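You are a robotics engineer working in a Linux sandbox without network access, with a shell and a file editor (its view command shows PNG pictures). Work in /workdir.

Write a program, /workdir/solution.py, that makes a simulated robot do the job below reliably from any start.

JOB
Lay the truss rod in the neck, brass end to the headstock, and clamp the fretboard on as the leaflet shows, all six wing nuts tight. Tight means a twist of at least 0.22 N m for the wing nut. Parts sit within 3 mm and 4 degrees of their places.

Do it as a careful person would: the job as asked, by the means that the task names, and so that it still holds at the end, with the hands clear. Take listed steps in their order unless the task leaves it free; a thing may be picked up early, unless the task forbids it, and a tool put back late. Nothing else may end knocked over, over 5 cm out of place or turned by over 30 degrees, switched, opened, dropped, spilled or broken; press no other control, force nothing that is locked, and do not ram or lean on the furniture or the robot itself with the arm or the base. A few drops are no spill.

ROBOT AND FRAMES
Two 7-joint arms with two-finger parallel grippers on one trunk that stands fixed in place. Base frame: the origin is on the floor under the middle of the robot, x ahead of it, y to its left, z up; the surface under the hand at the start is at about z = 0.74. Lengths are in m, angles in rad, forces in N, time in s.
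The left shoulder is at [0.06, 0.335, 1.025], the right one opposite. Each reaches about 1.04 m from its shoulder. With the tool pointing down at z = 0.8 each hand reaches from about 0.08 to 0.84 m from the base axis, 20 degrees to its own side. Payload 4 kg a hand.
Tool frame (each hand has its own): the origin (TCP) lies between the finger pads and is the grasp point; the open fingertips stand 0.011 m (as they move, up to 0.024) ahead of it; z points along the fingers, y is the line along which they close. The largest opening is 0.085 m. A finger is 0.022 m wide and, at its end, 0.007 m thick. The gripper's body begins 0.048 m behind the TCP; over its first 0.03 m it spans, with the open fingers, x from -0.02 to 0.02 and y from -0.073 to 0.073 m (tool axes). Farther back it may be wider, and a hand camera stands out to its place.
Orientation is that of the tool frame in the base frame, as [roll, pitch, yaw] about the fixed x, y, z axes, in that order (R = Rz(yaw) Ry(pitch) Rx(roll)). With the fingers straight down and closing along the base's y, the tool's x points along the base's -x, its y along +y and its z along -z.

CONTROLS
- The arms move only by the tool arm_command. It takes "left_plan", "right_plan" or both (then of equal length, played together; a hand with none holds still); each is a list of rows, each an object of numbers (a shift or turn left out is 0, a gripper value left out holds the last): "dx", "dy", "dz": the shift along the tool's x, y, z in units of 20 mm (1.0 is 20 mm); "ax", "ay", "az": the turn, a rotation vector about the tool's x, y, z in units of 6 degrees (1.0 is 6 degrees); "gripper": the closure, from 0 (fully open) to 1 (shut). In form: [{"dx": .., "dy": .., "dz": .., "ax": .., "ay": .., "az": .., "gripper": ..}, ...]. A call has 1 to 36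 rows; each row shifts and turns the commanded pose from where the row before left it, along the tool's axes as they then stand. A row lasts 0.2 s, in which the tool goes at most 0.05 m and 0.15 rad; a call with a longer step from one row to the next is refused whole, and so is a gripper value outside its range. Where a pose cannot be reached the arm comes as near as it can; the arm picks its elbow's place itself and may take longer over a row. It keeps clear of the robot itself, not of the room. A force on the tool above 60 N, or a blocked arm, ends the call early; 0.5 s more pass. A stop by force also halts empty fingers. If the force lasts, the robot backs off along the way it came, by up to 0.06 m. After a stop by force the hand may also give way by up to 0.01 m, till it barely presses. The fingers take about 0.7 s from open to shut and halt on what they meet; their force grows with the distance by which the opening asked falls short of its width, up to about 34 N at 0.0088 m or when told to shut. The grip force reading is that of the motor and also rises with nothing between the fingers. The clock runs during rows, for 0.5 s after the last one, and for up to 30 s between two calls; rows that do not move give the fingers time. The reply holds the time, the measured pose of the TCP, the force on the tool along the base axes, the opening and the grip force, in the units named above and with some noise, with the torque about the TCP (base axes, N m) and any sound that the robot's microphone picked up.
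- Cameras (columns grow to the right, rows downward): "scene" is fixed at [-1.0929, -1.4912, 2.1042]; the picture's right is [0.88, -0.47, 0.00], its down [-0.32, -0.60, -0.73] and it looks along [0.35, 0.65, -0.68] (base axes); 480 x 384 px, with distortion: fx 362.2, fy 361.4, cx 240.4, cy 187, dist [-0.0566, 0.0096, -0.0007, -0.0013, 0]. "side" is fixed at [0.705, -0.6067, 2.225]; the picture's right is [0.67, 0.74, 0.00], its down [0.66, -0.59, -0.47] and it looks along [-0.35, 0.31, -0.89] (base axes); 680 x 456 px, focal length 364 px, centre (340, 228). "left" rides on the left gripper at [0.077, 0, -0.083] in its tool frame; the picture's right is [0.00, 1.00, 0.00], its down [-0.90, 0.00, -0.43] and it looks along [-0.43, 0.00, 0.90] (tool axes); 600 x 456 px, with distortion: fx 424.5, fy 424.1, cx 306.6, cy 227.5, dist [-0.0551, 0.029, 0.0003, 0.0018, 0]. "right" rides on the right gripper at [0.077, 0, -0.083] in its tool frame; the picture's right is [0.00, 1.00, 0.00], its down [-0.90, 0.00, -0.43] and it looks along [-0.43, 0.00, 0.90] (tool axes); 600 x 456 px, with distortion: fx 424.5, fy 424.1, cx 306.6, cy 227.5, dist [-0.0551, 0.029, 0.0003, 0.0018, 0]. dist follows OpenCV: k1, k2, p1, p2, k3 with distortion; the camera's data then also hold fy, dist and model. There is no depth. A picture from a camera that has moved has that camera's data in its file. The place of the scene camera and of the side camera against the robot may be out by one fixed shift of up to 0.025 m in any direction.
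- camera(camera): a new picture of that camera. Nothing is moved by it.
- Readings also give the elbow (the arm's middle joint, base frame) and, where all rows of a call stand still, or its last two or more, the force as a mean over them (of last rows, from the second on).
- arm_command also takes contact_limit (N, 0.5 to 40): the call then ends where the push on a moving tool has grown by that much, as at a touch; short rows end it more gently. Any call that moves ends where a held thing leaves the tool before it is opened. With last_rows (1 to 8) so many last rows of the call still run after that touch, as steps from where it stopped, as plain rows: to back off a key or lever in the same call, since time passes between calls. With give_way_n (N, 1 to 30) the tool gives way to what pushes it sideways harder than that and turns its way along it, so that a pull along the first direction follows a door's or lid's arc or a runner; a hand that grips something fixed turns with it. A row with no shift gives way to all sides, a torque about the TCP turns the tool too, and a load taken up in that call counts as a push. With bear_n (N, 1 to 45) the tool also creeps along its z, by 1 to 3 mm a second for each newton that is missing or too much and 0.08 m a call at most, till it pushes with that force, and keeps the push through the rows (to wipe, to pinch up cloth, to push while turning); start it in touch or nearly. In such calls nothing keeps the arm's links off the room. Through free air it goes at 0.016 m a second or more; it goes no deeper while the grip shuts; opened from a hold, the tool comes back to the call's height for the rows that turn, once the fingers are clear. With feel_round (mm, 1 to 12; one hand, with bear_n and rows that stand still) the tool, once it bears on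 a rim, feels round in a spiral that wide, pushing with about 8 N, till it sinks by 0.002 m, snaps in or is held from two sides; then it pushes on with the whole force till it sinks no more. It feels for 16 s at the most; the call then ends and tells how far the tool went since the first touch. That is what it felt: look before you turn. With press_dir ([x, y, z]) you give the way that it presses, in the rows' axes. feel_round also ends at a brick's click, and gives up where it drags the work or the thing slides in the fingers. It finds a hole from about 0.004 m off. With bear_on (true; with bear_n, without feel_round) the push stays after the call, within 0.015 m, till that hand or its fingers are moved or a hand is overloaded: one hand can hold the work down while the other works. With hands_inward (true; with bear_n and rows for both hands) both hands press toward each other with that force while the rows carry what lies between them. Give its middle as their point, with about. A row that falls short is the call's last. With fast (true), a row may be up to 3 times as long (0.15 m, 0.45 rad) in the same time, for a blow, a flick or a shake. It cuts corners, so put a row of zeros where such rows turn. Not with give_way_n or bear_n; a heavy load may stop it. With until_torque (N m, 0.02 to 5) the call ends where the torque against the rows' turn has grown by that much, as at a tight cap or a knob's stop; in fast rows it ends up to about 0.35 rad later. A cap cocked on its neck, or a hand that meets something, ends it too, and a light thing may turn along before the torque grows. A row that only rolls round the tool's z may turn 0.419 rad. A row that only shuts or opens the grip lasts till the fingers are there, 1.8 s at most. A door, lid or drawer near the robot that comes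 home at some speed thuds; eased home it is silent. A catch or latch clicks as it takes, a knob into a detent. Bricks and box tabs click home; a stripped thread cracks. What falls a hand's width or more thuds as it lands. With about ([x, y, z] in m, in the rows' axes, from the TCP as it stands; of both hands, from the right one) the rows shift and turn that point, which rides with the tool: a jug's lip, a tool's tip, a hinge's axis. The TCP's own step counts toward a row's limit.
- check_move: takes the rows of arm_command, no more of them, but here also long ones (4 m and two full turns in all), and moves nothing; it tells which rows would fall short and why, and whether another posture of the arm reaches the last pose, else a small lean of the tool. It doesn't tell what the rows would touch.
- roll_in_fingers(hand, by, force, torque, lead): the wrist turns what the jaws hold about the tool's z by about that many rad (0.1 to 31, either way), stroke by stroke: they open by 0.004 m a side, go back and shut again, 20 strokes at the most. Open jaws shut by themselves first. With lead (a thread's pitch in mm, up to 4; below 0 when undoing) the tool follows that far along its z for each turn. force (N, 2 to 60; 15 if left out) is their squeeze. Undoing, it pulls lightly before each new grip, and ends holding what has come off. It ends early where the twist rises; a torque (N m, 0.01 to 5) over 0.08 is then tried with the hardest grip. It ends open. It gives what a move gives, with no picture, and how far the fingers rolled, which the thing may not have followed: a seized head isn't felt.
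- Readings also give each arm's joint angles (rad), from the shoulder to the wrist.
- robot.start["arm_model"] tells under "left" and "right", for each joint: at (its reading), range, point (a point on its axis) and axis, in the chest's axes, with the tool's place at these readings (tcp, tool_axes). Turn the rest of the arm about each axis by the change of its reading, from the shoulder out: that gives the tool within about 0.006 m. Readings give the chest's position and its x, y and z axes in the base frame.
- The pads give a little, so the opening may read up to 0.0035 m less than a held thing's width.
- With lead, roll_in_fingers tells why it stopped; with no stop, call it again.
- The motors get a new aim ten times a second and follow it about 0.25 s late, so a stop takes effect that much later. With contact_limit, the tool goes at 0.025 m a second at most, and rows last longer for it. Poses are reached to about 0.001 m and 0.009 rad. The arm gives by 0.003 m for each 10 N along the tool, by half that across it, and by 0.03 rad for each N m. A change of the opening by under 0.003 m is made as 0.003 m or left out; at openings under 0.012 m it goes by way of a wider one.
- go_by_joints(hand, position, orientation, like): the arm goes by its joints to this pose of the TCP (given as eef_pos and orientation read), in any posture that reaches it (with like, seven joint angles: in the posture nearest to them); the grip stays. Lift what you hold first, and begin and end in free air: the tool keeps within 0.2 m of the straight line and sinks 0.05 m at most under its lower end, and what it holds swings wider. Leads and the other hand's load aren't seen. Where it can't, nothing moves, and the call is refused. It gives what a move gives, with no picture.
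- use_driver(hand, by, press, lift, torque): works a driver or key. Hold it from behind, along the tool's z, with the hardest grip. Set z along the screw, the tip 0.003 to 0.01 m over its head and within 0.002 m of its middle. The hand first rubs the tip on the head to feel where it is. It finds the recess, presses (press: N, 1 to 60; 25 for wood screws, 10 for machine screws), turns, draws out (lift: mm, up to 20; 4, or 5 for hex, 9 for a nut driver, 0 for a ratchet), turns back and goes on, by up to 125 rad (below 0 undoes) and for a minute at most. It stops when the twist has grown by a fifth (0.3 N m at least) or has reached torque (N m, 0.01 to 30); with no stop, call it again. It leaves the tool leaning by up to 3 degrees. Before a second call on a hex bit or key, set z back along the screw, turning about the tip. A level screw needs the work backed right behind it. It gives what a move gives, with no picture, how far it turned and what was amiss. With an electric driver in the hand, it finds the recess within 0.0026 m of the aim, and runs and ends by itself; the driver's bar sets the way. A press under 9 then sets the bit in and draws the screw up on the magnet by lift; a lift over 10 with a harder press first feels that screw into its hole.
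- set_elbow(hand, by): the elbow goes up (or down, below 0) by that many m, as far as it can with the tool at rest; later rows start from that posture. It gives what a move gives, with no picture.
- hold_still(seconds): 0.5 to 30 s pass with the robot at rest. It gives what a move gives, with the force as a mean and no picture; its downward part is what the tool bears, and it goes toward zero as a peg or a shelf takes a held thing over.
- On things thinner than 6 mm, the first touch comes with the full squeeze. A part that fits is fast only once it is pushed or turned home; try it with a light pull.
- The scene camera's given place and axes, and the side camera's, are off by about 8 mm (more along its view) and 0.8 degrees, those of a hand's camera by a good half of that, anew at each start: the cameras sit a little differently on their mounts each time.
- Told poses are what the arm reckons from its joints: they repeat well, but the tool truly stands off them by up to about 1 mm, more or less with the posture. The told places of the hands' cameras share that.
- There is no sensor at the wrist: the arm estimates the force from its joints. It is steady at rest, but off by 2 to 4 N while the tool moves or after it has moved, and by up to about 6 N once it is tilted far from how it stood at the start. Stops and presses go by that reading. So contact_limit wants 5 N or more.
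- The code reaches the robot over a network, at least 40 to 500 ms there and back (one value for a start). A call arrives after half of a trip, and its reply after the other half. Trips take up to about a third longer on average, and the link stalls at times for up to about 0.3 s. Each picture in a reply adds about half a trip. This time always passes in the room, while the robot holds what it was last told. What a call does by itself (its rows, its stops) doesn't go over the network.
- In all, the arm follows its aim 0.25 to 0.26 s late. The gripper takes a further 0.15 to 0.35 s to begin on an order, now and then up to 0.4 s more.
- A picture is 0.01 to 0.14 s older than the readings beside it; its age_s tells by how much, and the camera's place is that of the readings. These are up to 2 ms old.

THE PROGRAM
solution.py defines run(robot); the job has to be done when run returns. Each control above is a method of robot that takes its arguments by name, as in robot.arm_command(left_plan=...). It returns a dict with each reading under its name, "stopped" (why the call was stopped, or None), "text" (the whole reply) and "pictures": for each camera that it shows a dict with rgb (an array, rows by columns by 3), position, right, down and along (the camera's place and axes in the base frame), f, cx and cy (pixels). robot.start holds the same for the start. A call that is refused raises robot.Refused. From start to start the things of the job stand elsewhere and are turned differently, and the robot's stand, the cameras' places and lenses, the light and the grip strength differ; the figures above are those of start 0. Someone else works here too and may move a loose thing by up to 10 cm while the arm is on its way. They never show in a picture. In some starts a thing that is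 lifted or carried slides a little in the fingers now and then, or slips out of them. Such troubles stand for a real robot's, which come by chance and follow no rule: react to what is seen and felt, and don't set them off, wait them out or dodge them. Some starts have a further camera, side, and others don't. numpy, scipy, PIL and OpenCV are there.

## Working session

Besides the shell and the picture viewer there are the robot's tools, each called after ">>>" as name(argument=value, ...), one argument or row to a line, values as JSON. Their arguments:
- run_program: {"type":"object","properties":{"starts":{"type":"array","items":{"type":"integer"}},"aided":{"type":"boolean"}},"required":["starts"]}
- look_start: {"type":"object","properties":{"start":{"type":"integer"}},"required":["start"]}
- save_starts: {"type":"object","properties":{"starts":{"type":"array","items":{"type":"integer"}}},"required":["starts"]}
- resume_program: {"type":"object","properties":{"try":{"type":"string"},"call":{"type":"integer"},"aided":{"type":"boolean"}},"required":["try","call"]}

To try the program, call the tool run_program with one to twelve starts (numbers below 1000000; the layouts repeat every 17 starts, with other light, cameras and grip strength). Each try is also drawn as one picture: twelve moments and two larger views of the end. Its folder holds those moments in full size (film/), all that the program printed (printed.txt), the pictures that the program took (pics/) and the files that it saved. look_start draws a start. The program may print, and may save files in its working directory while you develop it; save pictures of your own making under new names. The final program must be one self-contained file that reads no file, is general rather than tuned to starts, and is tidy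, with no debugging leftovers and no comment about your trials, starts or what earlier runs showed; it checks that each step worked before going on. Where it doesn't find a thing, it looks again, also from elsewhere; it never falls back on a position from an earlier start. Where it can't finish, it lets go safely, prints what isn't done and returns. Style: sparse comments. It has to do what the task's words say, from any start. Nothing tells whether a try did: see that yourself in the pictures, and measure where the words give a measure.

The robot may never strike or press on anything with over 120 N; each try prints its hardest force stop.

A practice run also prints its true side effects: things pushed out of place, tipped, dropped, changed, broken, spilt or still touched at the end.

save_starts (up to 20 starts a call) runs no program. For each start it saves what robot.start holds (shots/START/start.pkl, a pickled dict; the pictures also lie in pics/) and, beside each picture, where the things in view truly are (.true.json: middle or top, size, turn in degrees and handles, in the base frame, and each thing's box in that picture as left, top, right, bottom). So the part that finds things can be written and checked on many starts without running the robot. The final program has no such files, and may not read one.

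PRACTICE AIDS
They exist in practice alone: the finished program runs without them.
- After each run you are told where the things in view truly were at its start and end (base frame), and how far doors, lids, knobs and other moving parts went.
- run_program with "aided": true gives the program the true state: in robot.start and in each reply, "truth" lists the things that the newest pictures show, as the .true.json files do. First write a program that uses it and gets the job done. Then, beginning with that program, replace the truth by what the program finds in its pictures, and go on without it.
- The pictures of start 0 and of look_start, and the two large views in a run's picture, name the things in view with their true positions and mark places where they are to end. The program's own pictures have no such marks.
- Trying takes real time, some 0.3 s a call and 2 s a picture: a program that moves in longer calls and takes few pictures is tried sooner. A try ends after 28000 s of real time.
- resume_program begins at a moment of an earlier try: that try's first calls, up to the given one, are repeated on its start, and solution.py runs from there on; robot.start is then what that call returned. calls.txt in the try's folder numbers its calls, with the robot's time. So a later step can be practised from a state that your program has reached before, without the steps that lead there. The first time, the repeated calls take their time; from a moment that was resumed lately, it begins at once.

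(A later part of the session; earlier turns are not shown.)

>>> run_program(
  starts=[25,26,34,35,36,37,38,39,40,41,42,43],
)

```text
start 25: the program ran to its end; ended at 2206 s after 972 calls; force stops 0; side effects: none; picture: runs/044_start25/film.png
truly, at the start (base frame, m): blue truss rod middle [0.749, 0.447, 0.745], turned -92.0 degrees; slotted rosewood fretboard middle [0.678, 0.454, 0.76], turned -89.0 degrees; long maple caul middle [0.676, -0.084, 0.752], turned -87.0 degrees; brass locating pin middle [0.591, -0.127, 0.766], turned -88.0 degrees; brass locating pin middle [0.594, -0.183, 0.766], turned -88.0 degrees; red clamp bar middle [0.752, 0.148, 0.746], turned 8.0 degrees; red clamp bar middle [0.878, -0.162, 0.746], turned 103.0 degrees; red clamp bar middle [0.9, -0.239, 0.746], turned 103.0 degrees; wing nut middle [0.809, -0.071, 0.748], turned 148.0 degrees; wing nut middle [0.47, -0.25, 0.748], turned 13.0 degrees; wing nut middle [0.6, -0.3, 0.748], turned -133.0 degrees; wing nut middle [0.75, -0.222, 0.748], turned 65.0 degrees; wing nut board middle [0.545, -0.157, 0.75], turned -88.0 degrees; neck clamping jig middle [0.557, 0.29, 0.79], turned -90.0 degrees; fretboard rest middle [0.678, 0.454, 0.748], turned -89.0 degrees
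truly, at the end (base frame, m): blue truss rod middle [0.556, 0.215, 0.783], turned -90.0 degrees; slotted rosewood fretboard middle [0.556, 0.205, 0.791], turned -90.0 degrees; long maple caul middle [0.556, 0.207, 0.806], turned -90.0 degrees; brass locating pin middle [0.569, 0.401, 0.792], turned -39.0 degrees; red clamp bar middle [0.556, 0.055, 0.824], turned 90.0 degrees; red clamp bar middle [0.557, 0.205, 0.824], turned 90.0 degrees; red clamp bar middle [0.556, 0.355, 0.824], turned -90.0 degrees; wing nut middle [0.51, 0.355, 0.84], turned -78.0 degrees; wing nut middle [0.604, 0.355, 0.84], turned -136.0 degrees; wing nut middle [0.603, 0.205, 0.84], turned -147.0 degrees; long tone bar middle [0.442, -0.552, 0.747], turned -1.0 degrees; short tone bar middle [0.432, -0.508, 0.747], turned 2.0 degrees; red-marked cross brace middle [0.497, -0.598, 0.747], turned 0.0 degrees; short brace middle [0.567, -0.464, 0.745], turned 0.0 degrees; short brace middle [0.607, -0.552, 0.745], turned -2.0 degrees; fretboard rest middle [0.678, 0.454, 0.748], turned -89.0 degrees
Setback: the clamp bar has moved. [232]
END t=2206 calls 972 done [972]

start 26: the program ran to its end; ended at 2176 s after 1055 calls; force stops 0; side effects: none; picture: runs/044_start26/film.png
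truly, at the start (base frame, m): blue truss rod middle [0.752, 0.134, 0.745], turned -88.0 degrees; slotted rosewood fretboard middle [0.683, 0.141, 0.76], turned -92.0 degrees; long maple caul middle [0.685, -0.334, 0.752], turned -90.0 degrees; brass locating pin middle [0.6, -0.442, 0.766], turned -90.0 degrees; brass locating pin middle [0.6, -0.498, 0.766], turned -90.0 degrees; red clamp bar middle [0.751, -0.197, 0.746], turned 1.0 degrees; red clamp bar middle [0.769, -0.392, 0.746], turned 9.0 degrees; red clamp bar middle [0.918, -0.472, 0.746], turned 164.0 degrees; wing nut middle [0.722, -0.615, 0.748], turned 27.0 degrees; wing nut middle [0.487, -0.375, 0.75], turned -177.0 degrees; wing nut middle [0.571, -0.481, 0.757], turned -62.0 degrees; wing nut middle [0.557, -0.596, 0.748], turned 17.0 degrees; wing nut middle [0.851, -0.572, 0.748], turned 87.0 degrees; wing nut middle [0.445, -0.602, 0.748], turned 69.0 degrees; wing nut board middle [0.552, -0.47, 0.75], turned -90.0 degrees; neck clamping jig middle [0.557, -0.01, 0.79], turned -90.0 degrees
truly, at the end (base frame, m): blue truss rod middle [0.556, -0.086, 0.783], turned -90.0 degrees; slotted rosewood fretboard middle [0.557, -0.096, 0.791], turned -90.0 degrees; long maple caul middle [0.557, -0.096, 0.806], turned -90.0 degrees; brass locating pin middle [0.569, 0.099, 0.792], turned -22.0 degrees; red clamp bar middle [0.558, -0.246, 0.824], turned -90.0 degrees; red clamp bar middle [0.556, -0.095, 0.824], turned 90.0 degrees; red clamp bar middle [0.558, 0.054, 0.824], turned 90.0 degrees; wing nut middle [0.51, 0.055, 0.84], turned 51.0 degrees; wing nut middle [0.604, 0.055, 0.84], turned -171.0 degrees; wing nut board middle [0.552, -0.471, 0.75], turned -90.0 degrees; hardware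 board middle [0.562, 0.635, 0.75], turned -90.0 degrees; short brace middle [0.567, -0.764, 0.745], turned 0.0 degrees; short tone bar middle [0.432, -0.808, 0.747], turned 2.0 degrees; long tone bar middle [0.442, -0.852, 0.747], turned -1.0 degrees; short brace middle [0.587, -0.808, 0.745], turned 3.0 degrees; short brace middle [0.607, -0.852, 0.745], turned -2.0 degrees
Setback: the wing nut slipped out of the fingers. [677]
END t=2176 calls 1055 done [1055]

start 34: the program ran to its end; ended at 2140 s after 1111 calls; force stops 0; side effects: none; picture: runs/044_start34/film.png
truly, at the start (base frame, m): blue truss rod middle [0.773, 0.376, 0.745], turned -89.0 degrees; slotted rosewood fretboard middle [0.697, 0.354, 0.76], turned -86.0 degrees; long maple caul middle [0.689, -0.137, 0.752], turned -92.0 degrees; brass locating pin middle [0.604, -0.231, 0.766], turned -88.0 degrees; brass locating pin middle [0.606, -0.287, 0.766], turned -88.0 degrees; red clamp bar middle [0.758, 0.031, 0.746], turned -8.0 degrees; red clamp bar middle [0.759, -0.156, 0.746], turned 0.0 degrees; red clamp bar middle [0.879, -0.212, 0.746], turned 5.0 degrees; wing nut middle [0.433, -0.005, 0.748], turned -54.0 degrees; wing nut middle [0.694, -0.403, 0.748], turned 45.0 degrees; wing nut middle [0.761, -0.27, 0.748], turned 4.0 degrees; wing nut middle [0.545, -0.194, 0.757], turned -39.0 degrees; wing nut middle [0.774, -0.331, 0.748], turned 120.0 degrees; wing nut board middle [0.557, -0.261, 0.75], turned -88.0 degrees; neck clamping jig middle [0.557, 0.19, 0.79], turned -90.0 degrees; short brace middle [0.567, -0.564, 0.745], turned 0.0 degrees
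truly, at the end (base frame, m): blue truss rod middle [0.557, 0.114, 0.783], turned -90.0 degrees; slotted rosewood fretboard middle [0.557, 0.105, 0.791], turned -90.0 degrees; long maple caul middle [0.556, 0.106, 0.806], turned -90.0 degrees; brass locating pin middle [0.569, 0.3, 0.792], turned -69.0 degrees; red clamp bar middle [0.557, -0.045, 0.824], turned -90.0 degrees; red clamp bar middle [0.558, 0.105, 0.824], turned -90.0 degrees; red clamp bar middle [0.557, 0.254, 0.824], turned -90.0 degrees; wing nut middle [0.51, 0.255, 0.84], turned -110.0 degrees; wing nut middle [0.604, 0.255, 0.84], turned -124.0 degrees; wing nut middle [0.604, -0.045, 0.84], turned 71.0 degrees; wing nut middle [0.604, 0.105, 0.84], turned 21.0 degrees; short tone bar middle [0.432, -0.608, 0.747], turned 2.0 degrees; long tone bar middle [0.442, -0.652, 0.747], turned -1.0 degrees; short brace middle [0.567, -0.564, 0.745], turned 0.0 degrees; red-marked cross brace middle [0.497, -0.698, 0.747], turned 0.0 degrees; short brace middle [0.587, -0.608, 0.745], turned 3.0 degrees
Setback: the truss rod is not seen in the hand. [73]
Setback: the wing nut slipped out of the fingers. [467]
Setback: the wing nut slipped out of the fingers. [634]
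Setback: the wing nut is not where it was. [842]
END t=2140 calls 1111 done [1111]

start 35: the program ran to its end; ended at 2500 s after 1243 calls; force stops 0; side effects: none; picture: runs/044_start35/film.png
truly, at the start (base frame, m): blue truss rod middle [0.75, 0.329, 0.745], turned -89.0 degrees; slotted rosewood fretboard middle [0.679, 0.37, 0.76], turned -89.0 degrees; long maple caul middle [0.682, -0.139, 0.752], turned -91.0 degrees; brass locating pin middle [0.58, -0.224, 0.766], turned -86.0 degrees; brass locating pin middle [0.584, -0.28, 0.766], turned -86.0 degrees; red clamp bar middle [0.757, 0.01, 0.746], turned 0.0 degrees; red clamp bar middle [0.773, -0.173, 0.746], turned 179.0 degrees; red clamp bar middle [0.781, -0.378, 0.746], turned 164.0 degrees; wing nut middle [0.587, -0.412, 0.748], turned -131.0 degrees; wing nut middle [0.387, -0.269, 0.748], turned 166.0 degrees; wing nut middle [0.516, -0.24, 0.757], turned 133.0 degrees; wing nut middle [0.747, -0.063, 0.75], turned 80.0 degrees; wing nut middle [0.919, -0.142, 0.748], turned -78.0 degrees; neck clamping jig middle [0.557, 0.19, 0.79], turned -90.0 degrees; wing nut board middle [0.534, -0.256, 0.75], turned -86.0 degrees; fretboard rest middle [0.679, 0.37, 0.748], turned -89.0 degrees
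truly, at the end (base frame, m): blue truss rod middle [0.557, 0.114, 0.783], turned -90.0 degrees; slotted rosewood fretboard middle [0.557, 0.105, 0.791], turned -90.0 degrees; long maple caul middle [0.557, 0.106, 0.806], turned -90.0 degrees; brass locating pin middle [0.569, 0.3, 0.792], turned -53.0 degrees; red clamp bar middle [0.557, -0.045, 0.824], turned -89.0 degrees; red clamp bar middle [0.557, 0.105, 0.824], turned 89.0 degrees; red clamp bar middle [0.558, 0.255, 0.824], turned 90.0 degrees; wing nut middle [0.51, 0.255, 0.84], turned 82.0 degrees; wing nut middle [0.604, 0.105, 0.84], turned 30.0 degrees; wing nut middle [0.604, 0.255, 0.84], turned 40.0 degrees; short tone bar middle [0.432, -0.608, 0.747], turned 2.0 degrees; long tone bar middle [0.442, -0.652, 0.747], turned -1.0 degrees; red-marked cross brace middle [0.497, -0.698, 0.747], turned 0.0 degrees; hardware board middle [0.562, 0.835, 0.75], turned -90.0 degrees; fretboard rest middle [0.679, 0.37, 0.748], turned -89.0 degrees; wing nut board middle [0.534, -0.256, 0.75], turned -86.0 degrees
Setback: the pin slipped out of the fingers. [100]
Setback: the jaws closed to 0 mm on the wing nut. [464]
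Setback: the wing nut has moved. [517]
Setback: the wing nut has moved. [560]
Setback: the left hand was stopped on its way: the arm fell short. [677]
Setback: the left hand was stopped on its way: the arm fell short. [679]
Setback: the wing nut has moved. [789]
Setback: the jaws closed to 4 mm on the wing nut. [994]
END t=2500 calls 1243 done [1243]

start 36: the program ran to its end; ended at 2316 s after 1147 calls; force stops 0; side effects: none; picture: runs/044_start36/film.png
truly, at the start (base frame, m): blue truss rod middle [0.767, 0.288, 0.745], turned -88.0 degrees; slotted rosewood fretboard middle [0.69, 0.287, 0.76], turned -95.0 degrees; long maple caul middle [0.674, -0.21, 0.752], turned -92.0 degrees; brass locating pin middle [0.6, -0.292, 0.766], turned -90.0 degrees; brass locating pin middle [0.6, -0.348, 0.766], turned -90.0 degrees; red clamp bar middle [0.748, -0.031, 0.746], turned 7.0 degrees; red clamp bar middle [0.9, -0.296, 0.746], turned -169.0 degrees; red clamp bar middle [0.817, -0.347, 0.746], turned -26.0 degrees; wing nut middle [0.502, -0.462, 0.748], turned 50.0 degrees; wing nut middle [0.416, -0.381, 0.748], turned 71.0 degrees; wing nut middle [0.753, -0.461, 0.748], turned 152.0 degrees; wing nut middle [0.743, -0.194, 0.748], turned 116.0 degrees; wing nut middle [0.369, -0.216, 0.748], turned -84.0 degrees; wing nut middle [0.666, -0.502, 0.748], turned -155.0 degrees; wing nut board middle [0.552, -0.32, 0.75], turned -90.0 degrees; neck clamping jig middle [0.557, 0.14, 0.79], turned -90.0 degrees
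truly, at the end (base frame, m): blue truss rod middle [0.556, 0.064, 0.783], turned -90.0 degrees; slotted rosewood fretboard middle [0.556, 0.054, 0.791], turned -90.0 degrees; long maple caul middle [0.557, 0.056, 0.806], turned -90.0 degrees; brass locating pin middle [0.569, 0.25, 0.792], turned -37.0 degrees; red clamp bar middle [0.557, -0.095, 0.824], turned 90.0 degrees; red clamp bar middle [0.556, 0.206, 0.824], turned -90.0 degrees; red clamp bar middle [0.557, 0.055, 0.824], turned -90.0 degrees; wing nut middle [0.604, 0.205, 0.84], turned 31.0 degrees; wing nut middle [0.51, 0.205, 0.84], turned 73.0 degrees; short tone bar middle [0.432, -0.658, 0.747], turned 2.0 degrees; long tone bar middle [0.442, -0.702, 0.747], turned -1.0 degrees; short brace middle [0.567, -0.614, 0.745], turned 0.0 degrees; short brace middle [0.587, -0.658, 0.745], turned 3.0 degrees; red-marked cross brace middle [0.497, -0.748, 0.747], turned 0.0 degrees; short brace middle [0.607, -0.702, 0.745], turned -2.0 degrees; hardware board middle [0.562, 0.785, 0.75], turned -90.0 degrees
Setback: the wing nut slipped out of the fingers. [410]
Setback: the wing nut slipped out of the fingers. [454]
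Setback: the wing nut slipped out of the fingers. [504]
Setback: the wing nut slipped out of the fingers. [572]
Setback: the wing nut slipped out of the fingers. [805]
END t=2316 calls 1147 done [1147]

start 37: the program ran to its end; ended at 2436 s after 1055 calls; force stops 0; side effects: none; picture: runs/044_start37/film.png
truly, at the start (base frame, m): blue truss rod middle [0.753, 0.327, 0.745], turned -90.0 degrees; slotted rosewood fretboard middle [0.679, 0.334, 0.76], turned -88.0 degrees; long maple caul middle [0.667, -0.153, 0.752], turned -91.0 degrees; brass locating pin middle [0.563, -0.274, 0.766], turned -82.0 degrees; brass locating pin middle [0.571, -0.329, 0.766], turned -82.0 degrees; red clamp bar middle [0.756, 0.029, 0.746], turned 0.0 degrees; red clamp bar middle [0.727, -0.183, 0.746], turned -4.0 degrees; red clamp bar middle [0.818, -0.298, 0.746], turned 138.0 degrees; wing nut middle [0.389, -0.119, 0.748], turned -82.0 degrees; wing nut middle [0.501, -0.237, 0.757], turned -87.0 degrees; wing nut middle [0.38, -0.385, 0.748], turned 40.0 degrees; wing nut middle [0.837, -0.185, 0.748], turned -112.0 degrees; wing nut middle [0.514, -0.364, 0.757], turned 114.0 degrees; wing nut middle [0.787, -0.19, 0.748], turned 105.0 degrees; neck clamping jig middle [0.557, 0.19, 0.79], turned -90.0 degrees; wing nut board middle [0.52, -0.308, 0.75], turned -82.0 degrees
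truly, at the end (base frame, m): blue truss rod middle [0.557, 0.114, 0.783], turned -90.0 degrees; slotted rosewood fretboard middle [0.557, 0.105, 0.791], turned -90.0 degrees; long maple caul middle [0.557, 0.106, 0.806], turned -90.0 degrees; brass locating pin middle [0.569, 0.3, 0.792], turned -60.0 degrees; red clamp bar middle [0.558, -0.045, 0.824], turned 90.0 degrees; red clamp bar middle [0.558, 0.105, 0.824], turned -90.0 degrees; red clamp bar middle [0.558, 0.255, 0.824], turned 90.0 degrees; wing nut middle [0.51, -0.045, 0.84], turned 110.0 degrees; wing nut middle [0.604, 0.255, 0.84], turned -144.0 degrees; wing nut middle [0.604, 0.105, 0.84], turned -154.0 degrees; wing nut middle [0.51, 0.255, 0.84], turned 91.0 degrees; wing nut middle [0.51, 0.105, 0.84], turned 75.0 degrees; short tone bar middle [0.432, -0.608, 0.747], turned 2.0 degrees; long tone bar middle [0.442, -0.652, 0.747], turned -1.0 degrees; short brace middle [0.567, -0.564, 0.745], turned 0.0 degrees; red-marked cross brace middle [0.497, -0.698, 0.747], turned 0.0 degrees
Setback: the truss rod is not seen in the hand. [73]
Setback: the wing nut is not where it was. [390]
END t=2436 calls 1055 done [1055]

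start 38: the program ran to its end; ended at 2118 s after 945 calls; force stops 0; side effects: none; picture: runs/044_start38/film.png
truly, at the start (base frame, m): blue truss rod middle [0.746, 0.335, 0.745], turned -92.0 degrees; slotted rosewood fretboard middle [0.679, 0.375, 0.76], turned -91.0 degrees; long maple caul middle [0.674, -0.137, 0.752], turned -89.0 degrees; brass locating pin middle [0.6, -0.242, 0.766], turned -90.0 degrees; brass locating pin middle [0.6, -0.298, 0.766], turned -90.0 degrees; red clamp bar middle [0.757, 0.033, 0.746], turned -178.0 degrees; red clamp bar middle [0.892, -0.2, 0.746], turned -130.0 degrees; red clamp bar middle [0.889, -0.343, 0.746], turned -117.0 degrees; wing nut middle [0.598, -0.445, 0.748], turned -92.0 degrees; wing nut middle [0.532, -0.235, 0.757], turned 3.0 degrees; wing nut middle [0.398, -0.244, 0.748], turned -75.0 degrees; wing nut middle [0.464, -0.416, 0.748], turned 0.0 degrees; wing nut middle [0.738, -0.12, 0.748], turned 106.0 degrees; wing nut middle [0.759, -0.193, 0.748], turned 56.0 degrees; wing nut board middle [0.552, -0.27, 0.75], turned -90.0 degrees; neck clamping jig middle [0.557, 0.19, 0.79], turned -90.0 degrees
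truly, at the end (base frame, m): blue truss rod middle [0.557, 0.115, 0.783], turned -90.0 degrees; slotted rosewood fretboard middle [0.557, 0.106, 0.791], turned -90.0 degrees; long maple caul middle [0.557, 0.106, 0.806], turned -90.0 degrees; brass locating pin middle [0.569, 0.3, 0.792], turned -46.0 degrees; red clamp bar middle [0.558, -0.044, 0.824], turned -90.0 degrees; red clamp bar middle [0.558, 0.105, 0.824], turned -90.0 degrees; red clamp bar middle [0.558, 0.256, 0.824], turned -90.0 degrees; wing nut middle [0.604, 0.256, 0.84], turned 22.0 degrees; wing nut middle [0.51, -0.045, 0.84], turned 121.0 degrees; wing nut middle [0.51, 0.255, 0.84], turned -96.0 degrees; short tone bar middle [0.432, -0.608, 0.747], turned 2.0 degrees; long tone bar middle [0.442, -0.652, 0.747], turned -1.0 degrees; red-marked cross brace middle [0.497, -0.698, 0.747], turned 0.0 degrees; short brace middle [0.607, -0.652, 0.745], turned -2.0 degrees; black speed knob middle [0.429, 0.811, 0.747], turned -90.0 degrees; knurled thumb bolt middle [0.617, 0.775, 0.762], turned -90.0 degrees
END t=2118 calls 945 done [945]

start 39: the program ran to its end; ended at 2165 s after 1041 calls; force stops 0; side effects: none; picture: runs/044_start39/film.png
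truly, at the start (base frame, m): blue truss rod middle [0.772, 0.327, 0.745], turned -90.0 degrees; slotted rosewood fretboard middle [0.685, 0.388, 0.76], turned -90.0 degrees; long maple caul middle [0.684, -0.15, 0.752], turned -90.0 degrees; brass locating pin middle [0.591, -0.225, 0.766], turned -89.0 degrees; brass locating pin middle [0.592, -0.281, 0.766], turned -89.0 degrees; red clamp bar middle [0.741, 0.006, 0.746], turned -3.0 degrees; red clamp bar middle [0.813, -0.14, 0.746], turned 91.0 degrees; red clamp bar middle [0.888, -0.305, 0.746], turned 143.0 degrees; wing nut middle [0.396, -0.246, 0.748], turned -1.0 degrees; wing nut middle [0.387, -0.072, 0.748], turned 78.0 degrees; wing nut middle [0.337, -0.133, 0.748], turned -15.0 degrees; wing nut middle [0.764, -0.22, 0.748], turned -138.0 degrees; wing nut middle [0.569, -0.417, 0.748], turned -123.0 degrees; wing nut middle [0.75, -0.298, 0.748], turned -122.0 degrees; neck clamping jig middle [0.557, 0.19, 0.79], turned -90.0 degrees; wing nut board middle [0.544, -0.254, 0.75], turned -89.0 degrees
truly, at the end (base frame, m): blue truss rod middle [0.556, 0.114, 0.783], turned -90.0 degrees; slotted rosewood fretboard middle [0.557, 0.105, 0.791], turned -90.0 degrees; long maple caul middle [0.556, 0.105, 0.806], turned -90.0 degrees; brass locating pin middle [0.568, 0.3, 0.792], turned -30.0 degrees; red clamp bar middle [0.557, -0.045, 0.824], turned -90.0 degrees; red clamp bar middle [0.557, 0.105, 0.824], turned 90.0 degrees; red clamp bar middle [0.557, 0.256, 0.824], turned 90.0 degrees; wing nut middle [0.603, 0.105, 0.84], turned 42.0 degrees; wing nut middle [0.509, -0.045, 0.84], turned 133.0 degrees; wing nut middle [0.604, 0.255, 0.84], turned 39.0 degrees; wing nut middle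 [0.51, 0.255, 0.84], turned 88.0 degrees; short tone bar middle [0.432, -0.608, 0.747], turned 2.0 degrees; long tone bar middle [0.442, -0.652, 0.747], turned -1.0 degrees; short brace middle [0.567, -0.564, 0.745], turned 0.0 degrees; red-marked cross brace middle [0.497, -0.698, 0.747], turned 0.0 degrees; short brace middle [0.587, -0.608, 0.745], turned 3.0 degrees
Setback: the clamp bar slipped out of the fingers. [288]
Setback: the jaws closed to 0 mm on the wing nut. [378]
Setback: the wing nut slipped out of the fingers. [764]
Setback: the wing nut slipped out of the fingers. [806]
END t=2165 calls 1041 done [1041]

start 40: the program ran to its end; ended at 2219 s after 931 calls; force stops 0; side effects: none; picture: runs/044_start40/film.png
truly, at the start (base frame, m): blue truss rod middle [0.76, 0.308, 0.745], turned -93.0 degrees; slotted rosewood fretboard middle [0.683, 0.377, 0.76], turned -87.0 degrees; long maple caul middle [0.67, -0.136, 0.752], turned -90.0 degrees; brass locating pin middle [0.596, -0.236, 0.766], turned -88.0 degrees; brass locating pin middle [0.599, -0.292, 0.766], turned -88.0 degrees; red clamp bar middle [0.754, 0.013, 0.746], turned 8.0 degrees; red clamp bar middle [0.738, -0.172, 0.746], turned -6.0 degrees; red clamp bar middle [0.839, -0.245, 0.746], turned -168.0 degrees; wing nut middle [0.388, -0.08, 0.748], turned -91.0 degrees; wing nut middle [0.776, -0.285, 0.748], turned 43.0 degrees; wing nut middle [0.568, -0.398, 0.748], turned 3.0 degrees; wing nut middle [0.498, -0.395, 0.748], turned 9.0 degrees; neck clamping jig middle [0.557, 0.19, 0.79], turned -90.0 degrees; wing nut board middle [0.549, -0.266, 0.75], turned -88.0 degrees; fretboard rest middle [0.683, 0.377, 0.748], turned -87.0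 degrees; leaflet middle [0.89, 0.134, 0.873], turned -91.0 degrees
truly, at the end (base frame, m): blue truss rod middle [0.557, 0.114, 0.783], turned -90.0 degrees; slotted rosewood fretboard middle [0.558, 0.106, 0.791], turned -90.0 degrees; long maple caul middle [0.557, 0.106, 0.806], turned -90.0 degrees; brass locating pin middle [0.569, 0.301, 0.792], turned -49.0 degrees; red clamp bar middle [0.559, -0.045, 0.824], turned 90.0 degrees; red clamp bar middle [0.557, 0.106, 0.824], turned -90.0 degrees; red clamp bar middle [0.558, 0.255, 0.824], turned -91.0 degrees; wing nut middle [0.604, 0.255, 0.84], turned -139.0 degrees; wing nut middle [0.51, 0.255, 0.84], turned -94.0 degrees; short tone bar middle [0.432, -0.608, 0.747], turned 2.0 degrees; long tone bar middle [0.442, -0.652, 0.747], turned -1.0 degrees; red-marked cross brace middle [0.497, -0.698, 0.747], turned 0.0 degrees; black speed knob middle [0.429, 0.811, 0.747], turned -90.0 degrees; black speed knob middle [0.367, 0.823, 0.747], turned -90.0 degrees; knurled thumb bolt middle [0.617, 0.775, 0.762], turned -90.0 degrees; hardware board middle [0.562, 0.835, 0.75], turned -90.0 degrees
Setback: the clamp bar has moved. [248]
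END t=2219 calls 931 done [931]

start 41: the program ran to its end; ended at 2029 s after 946 calls; force stops 0; side effects: none; picture: runs/044_start41/film.png
truly, at the start (base frame, m): blue truss rod middle [0.74, 0.205, 0.745], turned -91.0 degrees; slotted rosewood fretboard middle [0.681, 0.29, 0.76], turned -90.0 degrees; long maple caul middle [0.686, -0.235, 0.752], turned -88.0 degrees; brass locating pin middle [0.6, -0.342, 0.766], turned -90.0 degrees; brass locating pin middle [0.6, -0.398, 0.766], turned -90.0 degrees; red clamp bar middle [0.754, -0.118, 0.746], turned -3.0 degrees; red clamp bar middle [0.839, -0.243, 0.746], turned -89.0 degrees; red clamp bar middle [0.503, -0.522, 0.746], turned -88.0 degrees; wing nut middle [0.309, -0.333, 0.748], turned 27.0 degrees; wing nut middle [0.399, -0.083, 0.748], turned 151.0 degrees; wing nut middle [0.674, -0.524, 0.748], turned -59.0 degrees; wing nut middle [0.783, -0.369, 0.748], turned 70.0 degrees; wing nut middle [0.791, -0.303, 0.748], turned 160.0 degrees; wing nut middle [0.91, -0.29, 0.748], turned -156.0 degrees; neck clamping jig middle [0.557, 0.09, 0.79], turned -90.0 degrees; fretboard rest middle [0.681, 0.29, 0.748], turned -90.0 degrees
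truly, at the end (base frame, m): blue truss rod middle [0.557, 0.014, 0.783], turned -90.0 degrees; slotted rosewood fretboard middle [0.556, 0.005, 0.791], turned -90.0 degrees; long maple caul middle [0.557, 0.005, 0.806], turned -90.0 degrees; brass locating pin middle [0.569, 0.2, 0.792], turned -34.0 degrees; red clamp bar middle [0.558, -0.145, 0.824], turned -90.0 degrees; red clamp bar middle [0.557, 0.005, 0.824], turned -91.0 degrees; red clamp bar middle [0.557, 0.155, 0.824], turned -90.0 degrees; wing nut middle [0.51, 0.005, 0.84], turned -119.0 degrees; wing nut middle [0.51, -0.145, 0.84], turned -64.0 degrees; wing nut middle [0.604, 0.155, 0.84], turned -151.0 degrees; wing nut middle [0.604, 0.005, 0.84], turned 27.0 degrees; wing nut middle [0.604, -0.145, 0.84], turned -119.0 degrees; wing nut middle [0.51, 0.155, 0.84], turned 71.0 degrees; black speed knob middle [0.429, 0.711, 0.747], turned -90.0 degrees; short tone bar middle [0.432, -0.708, 0.747], turned 2.0 degrees; short brace middle [0.567, -0.664, 0.745], turned 0.0 degrees
END t=2029 calls 946 done [946]

start 42: the program ran to its end; ended at 2360 s after 1157 calls; force stops 0; side effects: none; picture: runs/044_start42/film.png
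truly, at the start (base frame, m): blue truss rod middle [0.749, 0.447, 0.745], turned -92.0 degrees; slotted rosewood fretboard middle [0.678, 0.454, 0.76], turned -89.0 degrees; long maple caul middle [0.676, -0.084, 0.752], turned -87.0 degrees; brass locating pin middle [0.592, -0.127, 0.766], turned -88.0 degrees; brass locating pin middle [0.594, -0.182, 0.766], turned -88.0 degrees; red clamp bar middle [0.752, 0.149, 0.746], turned 8.0 degrees; red clamp bar middle [0.878, -0.162, 0.746], turned 103.0 degrees; red clamp bar middle [0.9, -0.238, 0.746], turned 103.0 degrees; wing nut middle [0.809, -0.071, 0.748], turned 148.0 degrees; wing nut middle [0.308, -0.003, 0.748], turned -99.0 degrees; wing nut middle [0.47, -0.25, 0.748], turned 13.0 degrees; wing nut middle [0.6, -0.3, 0.748], turned -133.0 degrees; wing nut middle [0.75, -0.221, 0.748], turned 65.0 degrees; neck clamping jig middle [0.557, 0.29, 0.79], turned -90.0 degrees; wing nut board middle [0.545, -0.156, 0.75], turned -88.0 degrees; fretboard rest middle [0.678, 0.454, 0.748], turned -89.0 degrees
truly, at the end (base frame, m): blue truss rod middle [0.557, 0.214, 0.783], turned -90.0 degrees; slotted rosewood fretboard middle [0.557, 0.204, 0.791], turned -90.0 degrees; long maple caul middle [0.557, 0.206, 0.806], turned -90.0 degrees; brass locating pin middle [0.569, 0.4, 0.792], turned -47.0 degrees; red clamp bar middle [0.557, 0.054, 0.824], turned 90.0 degrees; red clamp bar middle [0.557, 0.205, 0.824], turned 90.0 degrees; red clamp bar middle [0.557, 0.355, 0.824], turned -90.0 degrees; wing nut middle [0.604, 0.355, 0.84], turned -128.0 degrees; wing nut middle [0.51, 0.355, 0.84], turned -75.0 degrees; wing nut middle [0.604, 0.205, 0.84], turned 33.0 degrees; long tone bar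 middle [0.442, -0.552, 0.747], turned -1.0 degrees; short tone bar middle [0.432, -0.508, 0.747], turned 2.0 degrees; red-marked cross brace middle [0.497, -0.598, 0.747], turned 0.0 degrees; short brace middle [0.587, -0.508, 0.745], turned 3.0 degrees; short brace middle [0.567, -0.464, 0.745], turned 0.0 degrees; fretboard rest middle [0.678, 0.454, 0.748], turned -89.0 degrees
Setback: the wing nut slipped out of the fingers. [422]
>  SOUND ['heard: thud'] [644]
Setback: the wing nut slipped out of the fingers. [644]
Setback: the wing nut slipped out of the fingers. [694]
Setback: the wing nut slipped out of the fingers. [784]
Setback: no loose wing nut is to be seen. [869]
END t=2360 calls 1157 done [1157]

start 43: the program ran to its end; ended at 2055 s after 976 calls; force stops 0; side effects: none; picture: runs/044_start43/film.png
truly, at the start (base frame, m): blue truss rod middle [0.752, 0.134, 0.745], turned -88.0 degrees; slotted rosewood fretboard middle [0.683, 0.141, 0.76], turned -92.0 degrees; long maple caul middle [0.685, -0.333, 0.752], turned -90.0 degrees; brass locating pin middle [0.6, -0.442, 0.766], turned -90.0 degrees; brass locating pin middle [0.6, -0.498, 0.766], turned -90.0 degrees; red clamp bar middle [0.751, -0.197, 0.746], turned 1.0 degrees; red clamp bar middle [0.769, -0.392, 0.746], turned 9.0 degrees; red clamp bar middle [0.918, -0.471, 0.746], turned 164.0 degrees; wing nut middle [0.722, -0.615, 0.748], turned 27.0 degrees; wing nut middle [0.487, -0.375, 0.75], turned -177.0 degrees; wing nut middle [0.571, -0.481, 0.757], turned -62.0 degrees; wing nut middle [0.558, -0.596, 0.748], turned 17.0 degrees; wing nut middle [0.852, -0.571, 0.748], turned 87.0 degrees; wing nut middle [0.445, -0.602, 0.748], turned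 69.0 degrees; neck clamping jig middle [0.557, -0.01, 0.79], turned -90.0 degrees; wing nut board middle [0.552, -0.47, 0.75], turned -90.0 degrees
truly, at the end (base frame, m): blue truss rod middle [0.556, -0.086, 0.783], turned -90.0 degrees; slotted rosewood fretboard middle [0.555, -0.095, 0.791], turned -90.0 degrees; long maple caul middle [0.556, -0.095, 0.806], turned -90.0 degrees; brass locating pin middle [0.568, 0.1, 0.792], turned -30.0 degrees; red clamp bar middle [0.555, -0.244, 0.824], turned -90.0 degrees; red clamp bar middle [0.556, -0.094, 0.824], turned 91.0 degrees; red clamp bar middle [0.557, 0.055, 0.824], turned 90.0 degrees; wing nut middle [0.509, 0.056, 0.84], turned 65.0 degrees; wing nut middle [0.603, -0.245, 0.84], turned 55.0 degrees; wing nut middle [0.509, -0.094, 0.84], turned 133.0 degrees; wing nut middle [0.603, 0.055, 0.84], turned -165.0 degrees; wing nut middle [0.603, -0.095, 0.84], turned 78.0 degrees; wing nut board middle [0.552, -0.47, 0.75], turned -90.0 degrees; hardware board middle [0.562, 0.635, 0.75], turned -90.0 degrees; short brace middle [0.567, -0.764, 0.745], turned 0.0 degrees; short tone bar middle [0.432, -0.808, 0.747], turned 2.0 degrees
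Setback: the jaws closed to 13 mm on the wing nut. [701]
END t=2055 calls 976 done [976]
```

```bash
cd /workdir; cp -r src data/src_044; for s in 34 37; do echo == $s; sed -n 1,22p runs/044_start$s/log.txt | cut -c1-210; done; echo == 35; grep -v "stroke\|got width" runs/044_start35/log.txt | cut -c1-230 | sed -n 6,140p
```

```text
== 34
## step -1 set_up call 0 t=0
   [54] stock boar(562,-261,746) rod(774,376,744) fret(698,350,760) caul(689,-138,751) bar(880,-213,746) bar(759,31,745) bar(760,-157,746) pin(607,-287,765) pin(605,-231,765) nut(546,-193,751) nut(761,-270,751)
## step 0 lay_rod call 55 t=79
  [58] take truss rod [773.5  375.61 748.25] yaw 90.5 tilt 0.0 left: width 6 open 18 lean 0 twist 1.6 stretch 716 cost 1.2 -> goal tilt 0 lean 0 twist 1.2
     got width 5.9
   [73] in hand, 3 views: share 0.54 slid 0.8 [-0.1  0.3  0.1 -0.   0.   0.1]
Setback: the truss rod is not seen in the hand.
   [111] stock boar(561,-261,746) rod(773,376,744) fret(697,350,760) caul(689,-138,751) bar(880,-213,745) bar(758,31,745) bar(759,-156,745) pin(606,-287,765) pin(605,-231,765) nut(434,-5,751) nut(546,-197,751) 
  [116] take truss rod [772.64 376.39 748.44] yaw 90.6 tilt 0.0 left: width 6 open 18 lean 0 twist 1.6 stretch 716 cost 1.2 -> goal tilt 0 lean 0 twist 1.2
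     got width 5.9
   [131] in hand, 3 views: share 1.00 slid 2.0 [ 0.7  0.3 -0.6 -0.   0.2  0.1]
   [143] seated truss rod True share 0.77 off 0.9 [-0.2  0.3  0.2 -0.1  0.  -0.1]
## step 1 put call 144 t=222
  [152] take pin [ 604.65 -231.18  780.67] yaw 91.5 tilt 0.0 right: width 5 open 17 lean 0 twist 0.1 stretch 559 cost 0.6 -> goal tilt 0 lean 0 twist 0.1
     got width 4.8
   [161] in hand, 1 views: share 0.40 slid 0.6 [-0.1 -0.  -0.3  0.  -0.8 -0. ]
   [164] in hand, 2 views: share 0.79 slid 3.0 [ 1.7 -0.3 -2.2 -0.  -1.7 -0.1]
   [167] lowered True: off [0.7 0.6 1.4] F [-1.4  2.1  5. ]
   [174] seated pin True share 1.00 off 0.4 [ 0.  -0.2  0.4  0.   0.   0. ]
## step 2 put call 175 t=267
  [184] take pin [ 606.17 -287.73  780.57] yaw 91.5 tilt 0.0 right: width 5 open 17 lean 24 twist -0.1 stretch 420 cost 1.5 -> goal tilt 0 lean 24 twist -0.1
     got width 4.8
== 37
## step -1 set_up call 0 t=0
   [54] stock boar(524,-308,746) rod(753,326,744) fret(679,328,760) caul(667,-154,751) bar(818,-299,746) bar(756,28,745) bar(728,-184,746) pin(571,-330,765) pin(563,-274,765) nut(500,-237,751) nut(513,-366,751)
## step 0 lay_rod call 55 t=97
  [58] take truss rod [751.64 326.7  748.32] yaw 89.8 tilt 0.0 left: width 6 open 18 lean 0 twist 1.6 stretch 693 cost 1.0 -> goal tilt 0 lean 0 twist 1.2
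     got width 5.9
   [73] in hand, 3 views: share 0.55 slid 4.3 [-0.6  0.2 -0.3 -0.1  0.8  0.1]
Setback: the truss rod is not seen in the hand.
   [111] stock boar(523,-308,746) rod(753,326,744) fret(679,328,759) caul(667,-154,751) bar(818,-299,746) bar(727,-184,746) bar(756,28,746) pin(571,-330,765) pin(563,-274,765) nut(786,-190,751) nut(838,-185,751
   [119] locate truss rod True share 0.56 at [752. 326. 744.] moved 0.9
  [119] take truss rod [752.14 325.94 748.1 ] yaw 89.6 tilt 0.0 left: width 6 open 18 lean 0 twist 1.6 stretch 694 cost 1.0 -> goal tilt 0 lean 0 twist 1.2
     got width 5.9
   [134] in hand, 3 views: share 0.99 slid 2.1 [-0.8 -0.1 -0.6  0.   0.2  0.1]
   [154] seated truss rod True share 1.00 off 1.0 [-0.3 -0.2 -0.4 -0.1  0.   0. ]
## step 1 put call 155 t=284
  [166] take pin [ 562.86 -273.84  780.57] yaw 99.2 tilt 1.9 right: width 5 open 17 lean 0 twist -0.2 stretch 512 cost 0.6 -> goal tilt 0 lean 0 twist 0.1
     got width 4.7
   [175] in hand, 1 views: share 0.50 slid 0.3 [ 0.1 -0.1 -0.1  0.  -0.8 -0. ]
   [178] lowered True: off [ 0.   0.3 -0. ] F [-0.8 -2.2  2.9]
   [183] seated pin True share 1.00 off 0.7 [-0.2  0.2 -0.6  0.1  0.1 -0. ]
## step 2 put call 184 t=333
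  [190] take pin [ 570.47 -329.22  781.2 ] yaw 98.2 tilt 0.0 right: width 5 open 17 lean 24 twist 0.5 stretch 395 cost 1.5 -> goal tilt 0 lean 24 twist -0.1
     got width 4.7
== 35
   [85] seated truss rod True share 0.77 off 0.7 [ 0.2 -0.4 -0.4  0.  -0.   0. ]
## step 1 put call 86 t=134
  [94] take pin [ 578.8  -224.18  780.83] yaw 94.2 tilt 0.0 right: width 5 open 17 lean 0 twist 0.1 stretch 536 cost 0.5 -> goal tilt 0 lean 0 twist 0.1
   [100] stopped: stopped in row 5 (right hand): the held thing left the tool; the commanded pose is now the measured one
Setback: the pin slipped out of the fingers.
   [130] stock boar(537,-256,746) fret(679,365,759) caul(681,-139,751) bar(773,-174,745) bar(780,-378,745) bar(757,10,746) pin(583,-280,765) pin(579,-225,765) nut(745,-63,751) nut(587,-414,751) nut(920,-142,751) nut(513,-243,751) 
  [136] take pin [ 582.95 -280.2   780.39] yaw 94.4 tilt 0.0 right: width 5 open 17 lean 0 twist -0.0 stretch 531 cost 0.5 -> goal tilt 0 lean 0 twist 0.1
   [145] in hand, 1 views: share 0.30 slid 0.3 [ 0.1 -0.  -0.   0.  -0.8  0. ]
   [148] in hand, 2 views: share 0.87 slid 1.0 [ 0.9  0.1 -0.2 -0.  -1.3 -0.1]
   [151] lowered True: off [ 0.2  0.  -0.3] F [-0.1 -0.6  1.8]
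   [158] seated pin True share 1.00 off 0.7 [-0.2  0.2 -0.7  0.   0.   0. ]
## step 2 put call 159 t=234
  [165] take pin [ 578.61 -224.56  780.31] yaw 94.4 tilt 0.0 left: width 5 open 17 lean 16 twist -0.1 stretch 677 cost 1.1 -> goal tilt 0 lean 16 twist -0.1
   [176] in hand, 1 views: share 0.41 slid 0.6 [ 0.5 -0.   0.3  0.  -1.6  0. ]
   [180] in hand, 2 views: share 0.91 slid 1.2 [-0.1 -0.   0.9 -0.  -1.3 -0. ]
   [183] lowered True: off [-0.4  0.  -1. ] F [-1.3  1.9  3.3]
   [191] seated pin True share 1.00 off 0.8 [-0.   0.  -0.8 -0.  -0.   0. ]
## step 3 put call 192 t=293
  [195] take fretboard [678.9  369.68 762.34] yaw 90.8 tilt 0.0 left: width 50 open 60 lean 0 twist 1.6 stretch 622 cost 0.8 -> goal tilt 0 lean 0 twist 1.1
   [210] in hand, 3 views: share 0.74 slid 8.4 [ 2.2  0.1  3.7 -0.   1.1 -0. ]
   [214] in hand, 1 views: share 1.00 slid 0.9 [ 0.6 -0.  -0.1  0.  -0.1 -0. ]
   [214] lowered True: off [0.4 0.2 3.3] F [-0.7  3.3  0.6]
   [221] seated fretboard True share 0.97 off 1.4 [ 0.3 -1.   0.3 -0.1 -0.   0. ]
## step 4 put call 222 t=345
   [233] locate wing nut True share 0.68 at [744. -62. 750.] moved 1.4
  [233] take caul [ 680.86 -139.08  762.47] yaw 88.5 tilt 0.0 right: width 50 open 60 lean 0 twist 1.3 stretch 646 cost 1.2 -> goal tilt 0 lean 0 twist 0.9
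   [248] in hand, 3 views: share 0.84 slid 1.5 [ 0.6 -0.4  0.2  0.1  0.2  0. ]
   [252] felt round: moved [-0.5  0.1 -0.6]
   [253] in hand, 1 views: share 0.97 slid 5.8 [-0.1  0.3  3.9  0.   0.5 -0. ]
   [253] lowered True: off [0.3 0.1 2.9] F [ 0.9 -1.9  6.4]
   [260] seated caul True share 0.99 off 3.0 [ 0.7  0.1 -1.4 -0.3 -0.  -0.2]
## step 5 put call 261 t=428
  [267] take clamp bar [756.03  10.03 751.27] yaw 89.9 tilt 0.0 right: width 25 open 37 lean 30 twist 1.3 stretch 719 cost 2.2 -> goal tilt 0 lean 30 twist -0.7
   [278] in hand, 1 views: share 0.68 slid 3.4 [-2.4  0.3  2.1 -0.1 -0.1  0.2]
   [281] in hand, 2 views: share 0.89 slid 4.8 [-2.5 -0.3  2.8  0.1 -0.1  0.1]
   [284] lowered True: off [1.  0.6 0.2] F [-1.9 -1.   3.9]
   [291] seated clamp bar True share 1.00 off 1.2 [ 0.4  1.  -0.2  0.  -0.1  0. ]
## step 6 put call 292 t=485
  [295] take clamp bar [ 772.08 -173.21  750.88] yaw 88.4 tilt 0.0 right: width 25 open 37 lean 10 twist 1.4 stretch 720 cost 2.0 -> goal tilt 0 lean 10 twist -0.8
   [304] in hand, 1 views: share 0.52 slid 0.9 [-0.3 -0.  -0.2  0.   0.6 -0.1]
   [307] lowered True: off [-0.1 -0.2 -0.3] F [-0.5  0.3  2.3]
   [314] seated clamp bar True share 1.00 off 0.6 [ 0.5  0.2  0.3 -0.  -0.1 -0.1]
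## step 7 put call 315 t=529
  [320] take clamp bar [ 779.83 -377.56  751.06] yaw 73.9 tilt 0.0 right: width 25 open 37 lean 20 twist 1.5 stretch 706 cost 2.2 -> goal tilt 0 lean 20 twist -1.0
   [329] in hand, 1 views: share 0.63 slid 1.4 [-0.4  0.2 -0.6  0.   0.7 -0.1]
   [332] lowered True: off [0.1 0.3 0.6] F [-1.4  0.   0.2]
   [339] seated clamp bar True share 1.00 off 1.3 [ 1.2  0.3  0.1 -0.  -0.2 -0. ]
## step 8 run_down call 340 t=577
   [348] locate wing nut True share 0.67 at [ 512. -239.  757.] moved 7.0
  [348] take wing nut [ 505.58 -245.44  756.52] yaw 131.1 tilt 90.0 right: width 18 open 30 lean 10 twist 2.0 stretch 442 cost 1.0 -> goal tilt 90 lean 4 twist -0.9
  [368] take wing nut [392.41  84.75 748.13] yaw -1.4 tilt 90.0 right: width 38 open 50 lean 54 twist 1.1 stretch 364 cost 2.7 -> goal tilt 0 lean 36 twist 0.7
  [390] take wing nut [395.91   0.76 739.92] yaw 26.8 tilt 0.0 right: width 17 open 29 lean 0 twist -0.3 stretch 478 cost 0.5 -> goal tilt 0 lean 0 twist -0.1
   [401] in hand, 1 views: share 0.88 slid 1.0 [ 0.7 -0.1 -0.6 -0.  -0.2  0. ]
## step 9 run_down call 429 t=798
   [435] locate wing nut True share 0.77 at [754. -60. 747.] moved 10.0
  [435] take wing nut [746.47 -57.23 751.65] yaw 68.7 tilt 119.3 left: width 39 ROUGH open 51 lean 20 twist 0.0 stretch 695 cost 2.6 -> goal tilt 90 lean 49 twist 1.7
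  [455] take wing nut [393.56  86.18 748.15] yaw 1.2 tilt 90.0 right: width 38 open 50 lean 54 twist 1.2 stretch 377 cost 2.6 -> goal tilt 0 lean 36 twist 0.7
Setback: the jaws closed to 0 mm on the wing nut.
   [482] stock boar(538,-256,745) nut(588,-413,751) nut(388,-270,751) nut(382,-386,751) nut(368,129,751) nut(921,-143,751)
  [490] take wing nut [370.31 120.37 748.12] yaw -153.4 tilt 90.0 right: width 18 open 30 lean 10 twist -0.6 stretch 510 cost 1.1 -> goal tilt 90 lean 5 twist 2.2
  [512] take wing nut [394.62  85.09 748.13] yaw -4.8 tilt 90.0 right: width 38 open 50 lean 54 twist 1.1 stretch 352 cost 2.7 -> goal tilt 0 lean 36 twist 0.7
Setback: the wing nut has moved.
   [547] stock boar(538,-256,746) nut(588,-414,751) nut(395,75,751) nut(920,-141,751) nut(382,-387,751) nut(387,-270,751)
  [555] take wing nut [394.54  85.37 748.19] yaw -4.8 tilt 90.0 right: width 38 open 50 lean 54 twist 1.1 stretch 352 cost 2.7 -> goal tilt 0 lean 36 twist 0.7
Setback: the wing nut has moved.
   [578] stock boar(538,-256,746) nut(588,-413,751) nut(389,-270,751) nut(382,-386,751) nut(395,75,751) nut(921,-143,751)
  [584] take wing nut [ 385.16 -280.01  748.  ] yaw 165.9 tilt 90.0 left: width 39 open 51 lean 54 twist 1.1 stretch 529 cost 2.3 -> goal tilt 0 lean 36 twist 0.5
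  [607] take wing nut [396.53 -51.72 739.53] yaw -4.8 tilt 0.0 right: width 17 open 29 lean 0 twist 2.4 stretch 443 cost 0.9 -> goal tilt 0 lean 0 twist 0.0
   [616] in hand, 1 views: share 0.86 slid 2.6 [ 0.8 -0.1  2.1  0.   1.5 -0. ]
   [619] in hand, 2 views: share 0.81 slid 2.2 [ 0.4  0.3  1.1 -0.1  1.7  0. ]
## step 10 run_down call 649 t=1238
  [655] take wing nut [ 929.   -139.59  748.35] yaw -77.7 tilt 90.0 right: width 38 ROUGH open 50 lean 45 twist 0.4 stretch 662 cost 3.3 -> goal tilt 90 lean 45 twist -2.3
   [673] locate wing nut True share 0.74 at [ 390. -131.  749.] moved 13.8
  [673] take wing nut [ 386.51 -138.61  748.33] yaw 157.0 tilt 90.0 left: width 38 open 50 lean 54 twist 1.5 stretch 493 cost 2.6 -> goal tilt 0 lean 36 twist 0.8
   [677] left rows 29 {} -> [409.7  -71.96 788.77] lean 54 miss [-1.65  8.11 -1.   -0.29 -1.01  2.53] joints [ 0.41  0.97  0.06  1.79 -1.36  1.03  2.71] F [-8.7 15.4  5.1]
Setback: the left hand was stopped on its way: the arm fell short.
   [679] left rows 5 {} -> [410.59 -80.08 833.87] lean 54 miss [ 0.9  -8.13  0.1   0.36  1.02 -2.34] joints [ 0.43  0.89  0.08  1.74 -1.25  1.09  2.55] F [ 0.2 -0.6  0.4]
Setback: the left hand was stopped on its way: the arm fell short.
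   [707] stock boar(538,-256,746) nut(588,-414,751) nut(395,75,751) nut(391,-130,751) nut(382,-388,751)
  [713] take wing nut [ 385.49 -139.49  748.46] yaw 155.1 tilt 90.0 left: width 38 open 50 lean 54 twist 1.5 stretch 502 cost 3.0 -> goal tilt 0 lean 36 twist 0.8
  [736] take wing nut [396.38 -51.67 739.69] yaw -2.9 tilt 0.0 left: width 17 open 29 lean 0 twist 2.3 stretch 515 cost 0.8 -> goal tilt 0 lean 0 twist 0.1
   [748] in hand, 1 views: share 0.81 slid 1.3 [-0.2 -0.1  0.4  0.   1.9 -0. ]
## step 11 run_down call 776 t=1527
   [784] locate wing nut True share 0.68 at [ 588. -414.  748.] moved 2.4
  [784] take wing nut [ 595.46 -419.06  748.23] yaw -128.0 tilt 90.0 left: width 39 open 51 lean 54 twist -0.4 stretch 668 cost 2.4 -> goal tilt 0 lean 36 twist 0.5
Setback: the wing nut has moved.
   [805] stock boar(538,-256,746) nut(654,-461,751) nut(382,-386,751) nut(396,74,751)
  [811] take wing nut [ 391.38 -384.52  748.07] yaw -76.1 tilt 90.0 right: width 18 open 30 lean 0 twist 2.0 stretch 330 cost 1.0 -> goal tilt 90 lean 2 twist -0.6
   [829] locate wing nut True share 0.68 at [ 377. -126.  749.] moved 3.5
  [829] take wing nut [ 377.75 -134.64  748.34] yaw -179.8 tilt 90.0 left: width 38 open 50 lean 54 twist 1.0 stretch 379 cost 2.7 -> goal tilt 0 lean 36 twist 0.8
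  [851] take wing nut [395.85 -52.63 739.63] yaw -5.0 tilt 0.0 left: width 17 open 29 lean 0 twist 2.4 stretch 515 cost 0.9 -> goal tilt 0 lean 0 twist 0.1
   [863] in hand, 1 views: share 0.84 slid 1.0 [ 0.2  0.1  0.3 -0.   1.9 -0. ]
## step 12 run_down call 891 t=1788
  [899] take wing nut [ 659.92 -468.39  751.97] yaw -133.5 tilt 119.7 right: width 39 ROUGH open 51 lean 30 twist -0.9 stretch 497 cost 1.7 -> goal tilt 90 lean 4 twist -2.3
  [917] take wing nut [ 379.23 -136.52  748.36] yaw -178.7 tilt 90.0 left: width 38 open 50 lean 54 twist 1.0 stretch 377 cost 2.7 -> goal tilt 0 lean 36 twist 0.8
  [939] take wing nut [396.35 -51.52 739.73] yaw -3.4 tilt 0.0 left: width 17 open 29 lean 0 twist 2.3 stretch 515 cost 0.8 -> goal tilt 0 lean 0 twist -0.2
   [951] in hand, 1 views: share 0.84 slid 1.5 [ 0.5 -0.2  0.7 -0.   2.3  0. ]
## step 13 run_down call 979 t=2008
  [985] take wing nut [394.74  84.85 748.12] yaw -4.9 tilt 90.0 right: width 38 open 50 lean 54 twist 1.1 stretch 352 cost 2.7 -> goal tilt 0 lean 36 twist 0.7
   [992] stopped: stopped in row 1 (right hand): the held thing left the tool; the commanded pose is now the measured one
Setback: the jaws closed to 4 mm on the wing nut.
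   [1024] stock boar(538,-256,746) nut(396,98,751)
  [1032] take wing nut [394.69  96.99 739.96] yaw 88.8 tilt 0.0 left: width 17 open 29 lean 0 twist 1.0 stretch 414 cost 0.5 -> goal tilt 0 lean 0 twist -0.1
   [1042] in hand, 1 views: share 0.85 slid 2.1 [0.4 0.1 1.1 0.  2.7 0. ]
   [1045] felt round: moved [ 0.1 -0.1 -1.4]
## step 14 tighten call 1071 t=2221
## step 15 tighten call 1091 t=2258
## step 16 tighten call 1128 t=2306
## step 17 tighten call 1146 t=2340
## step 18 tighten call 1165 t=2367
## step 19 tighten call 1186 t=2407
## step 20 tighten call 1201 t=2432
## step 21 tighten call 1210 t=2448
## step 22 tighten call 1219 t=2461
## step 23 tighten call 1230 t=2479
END t=2500 calls 1243 done
```

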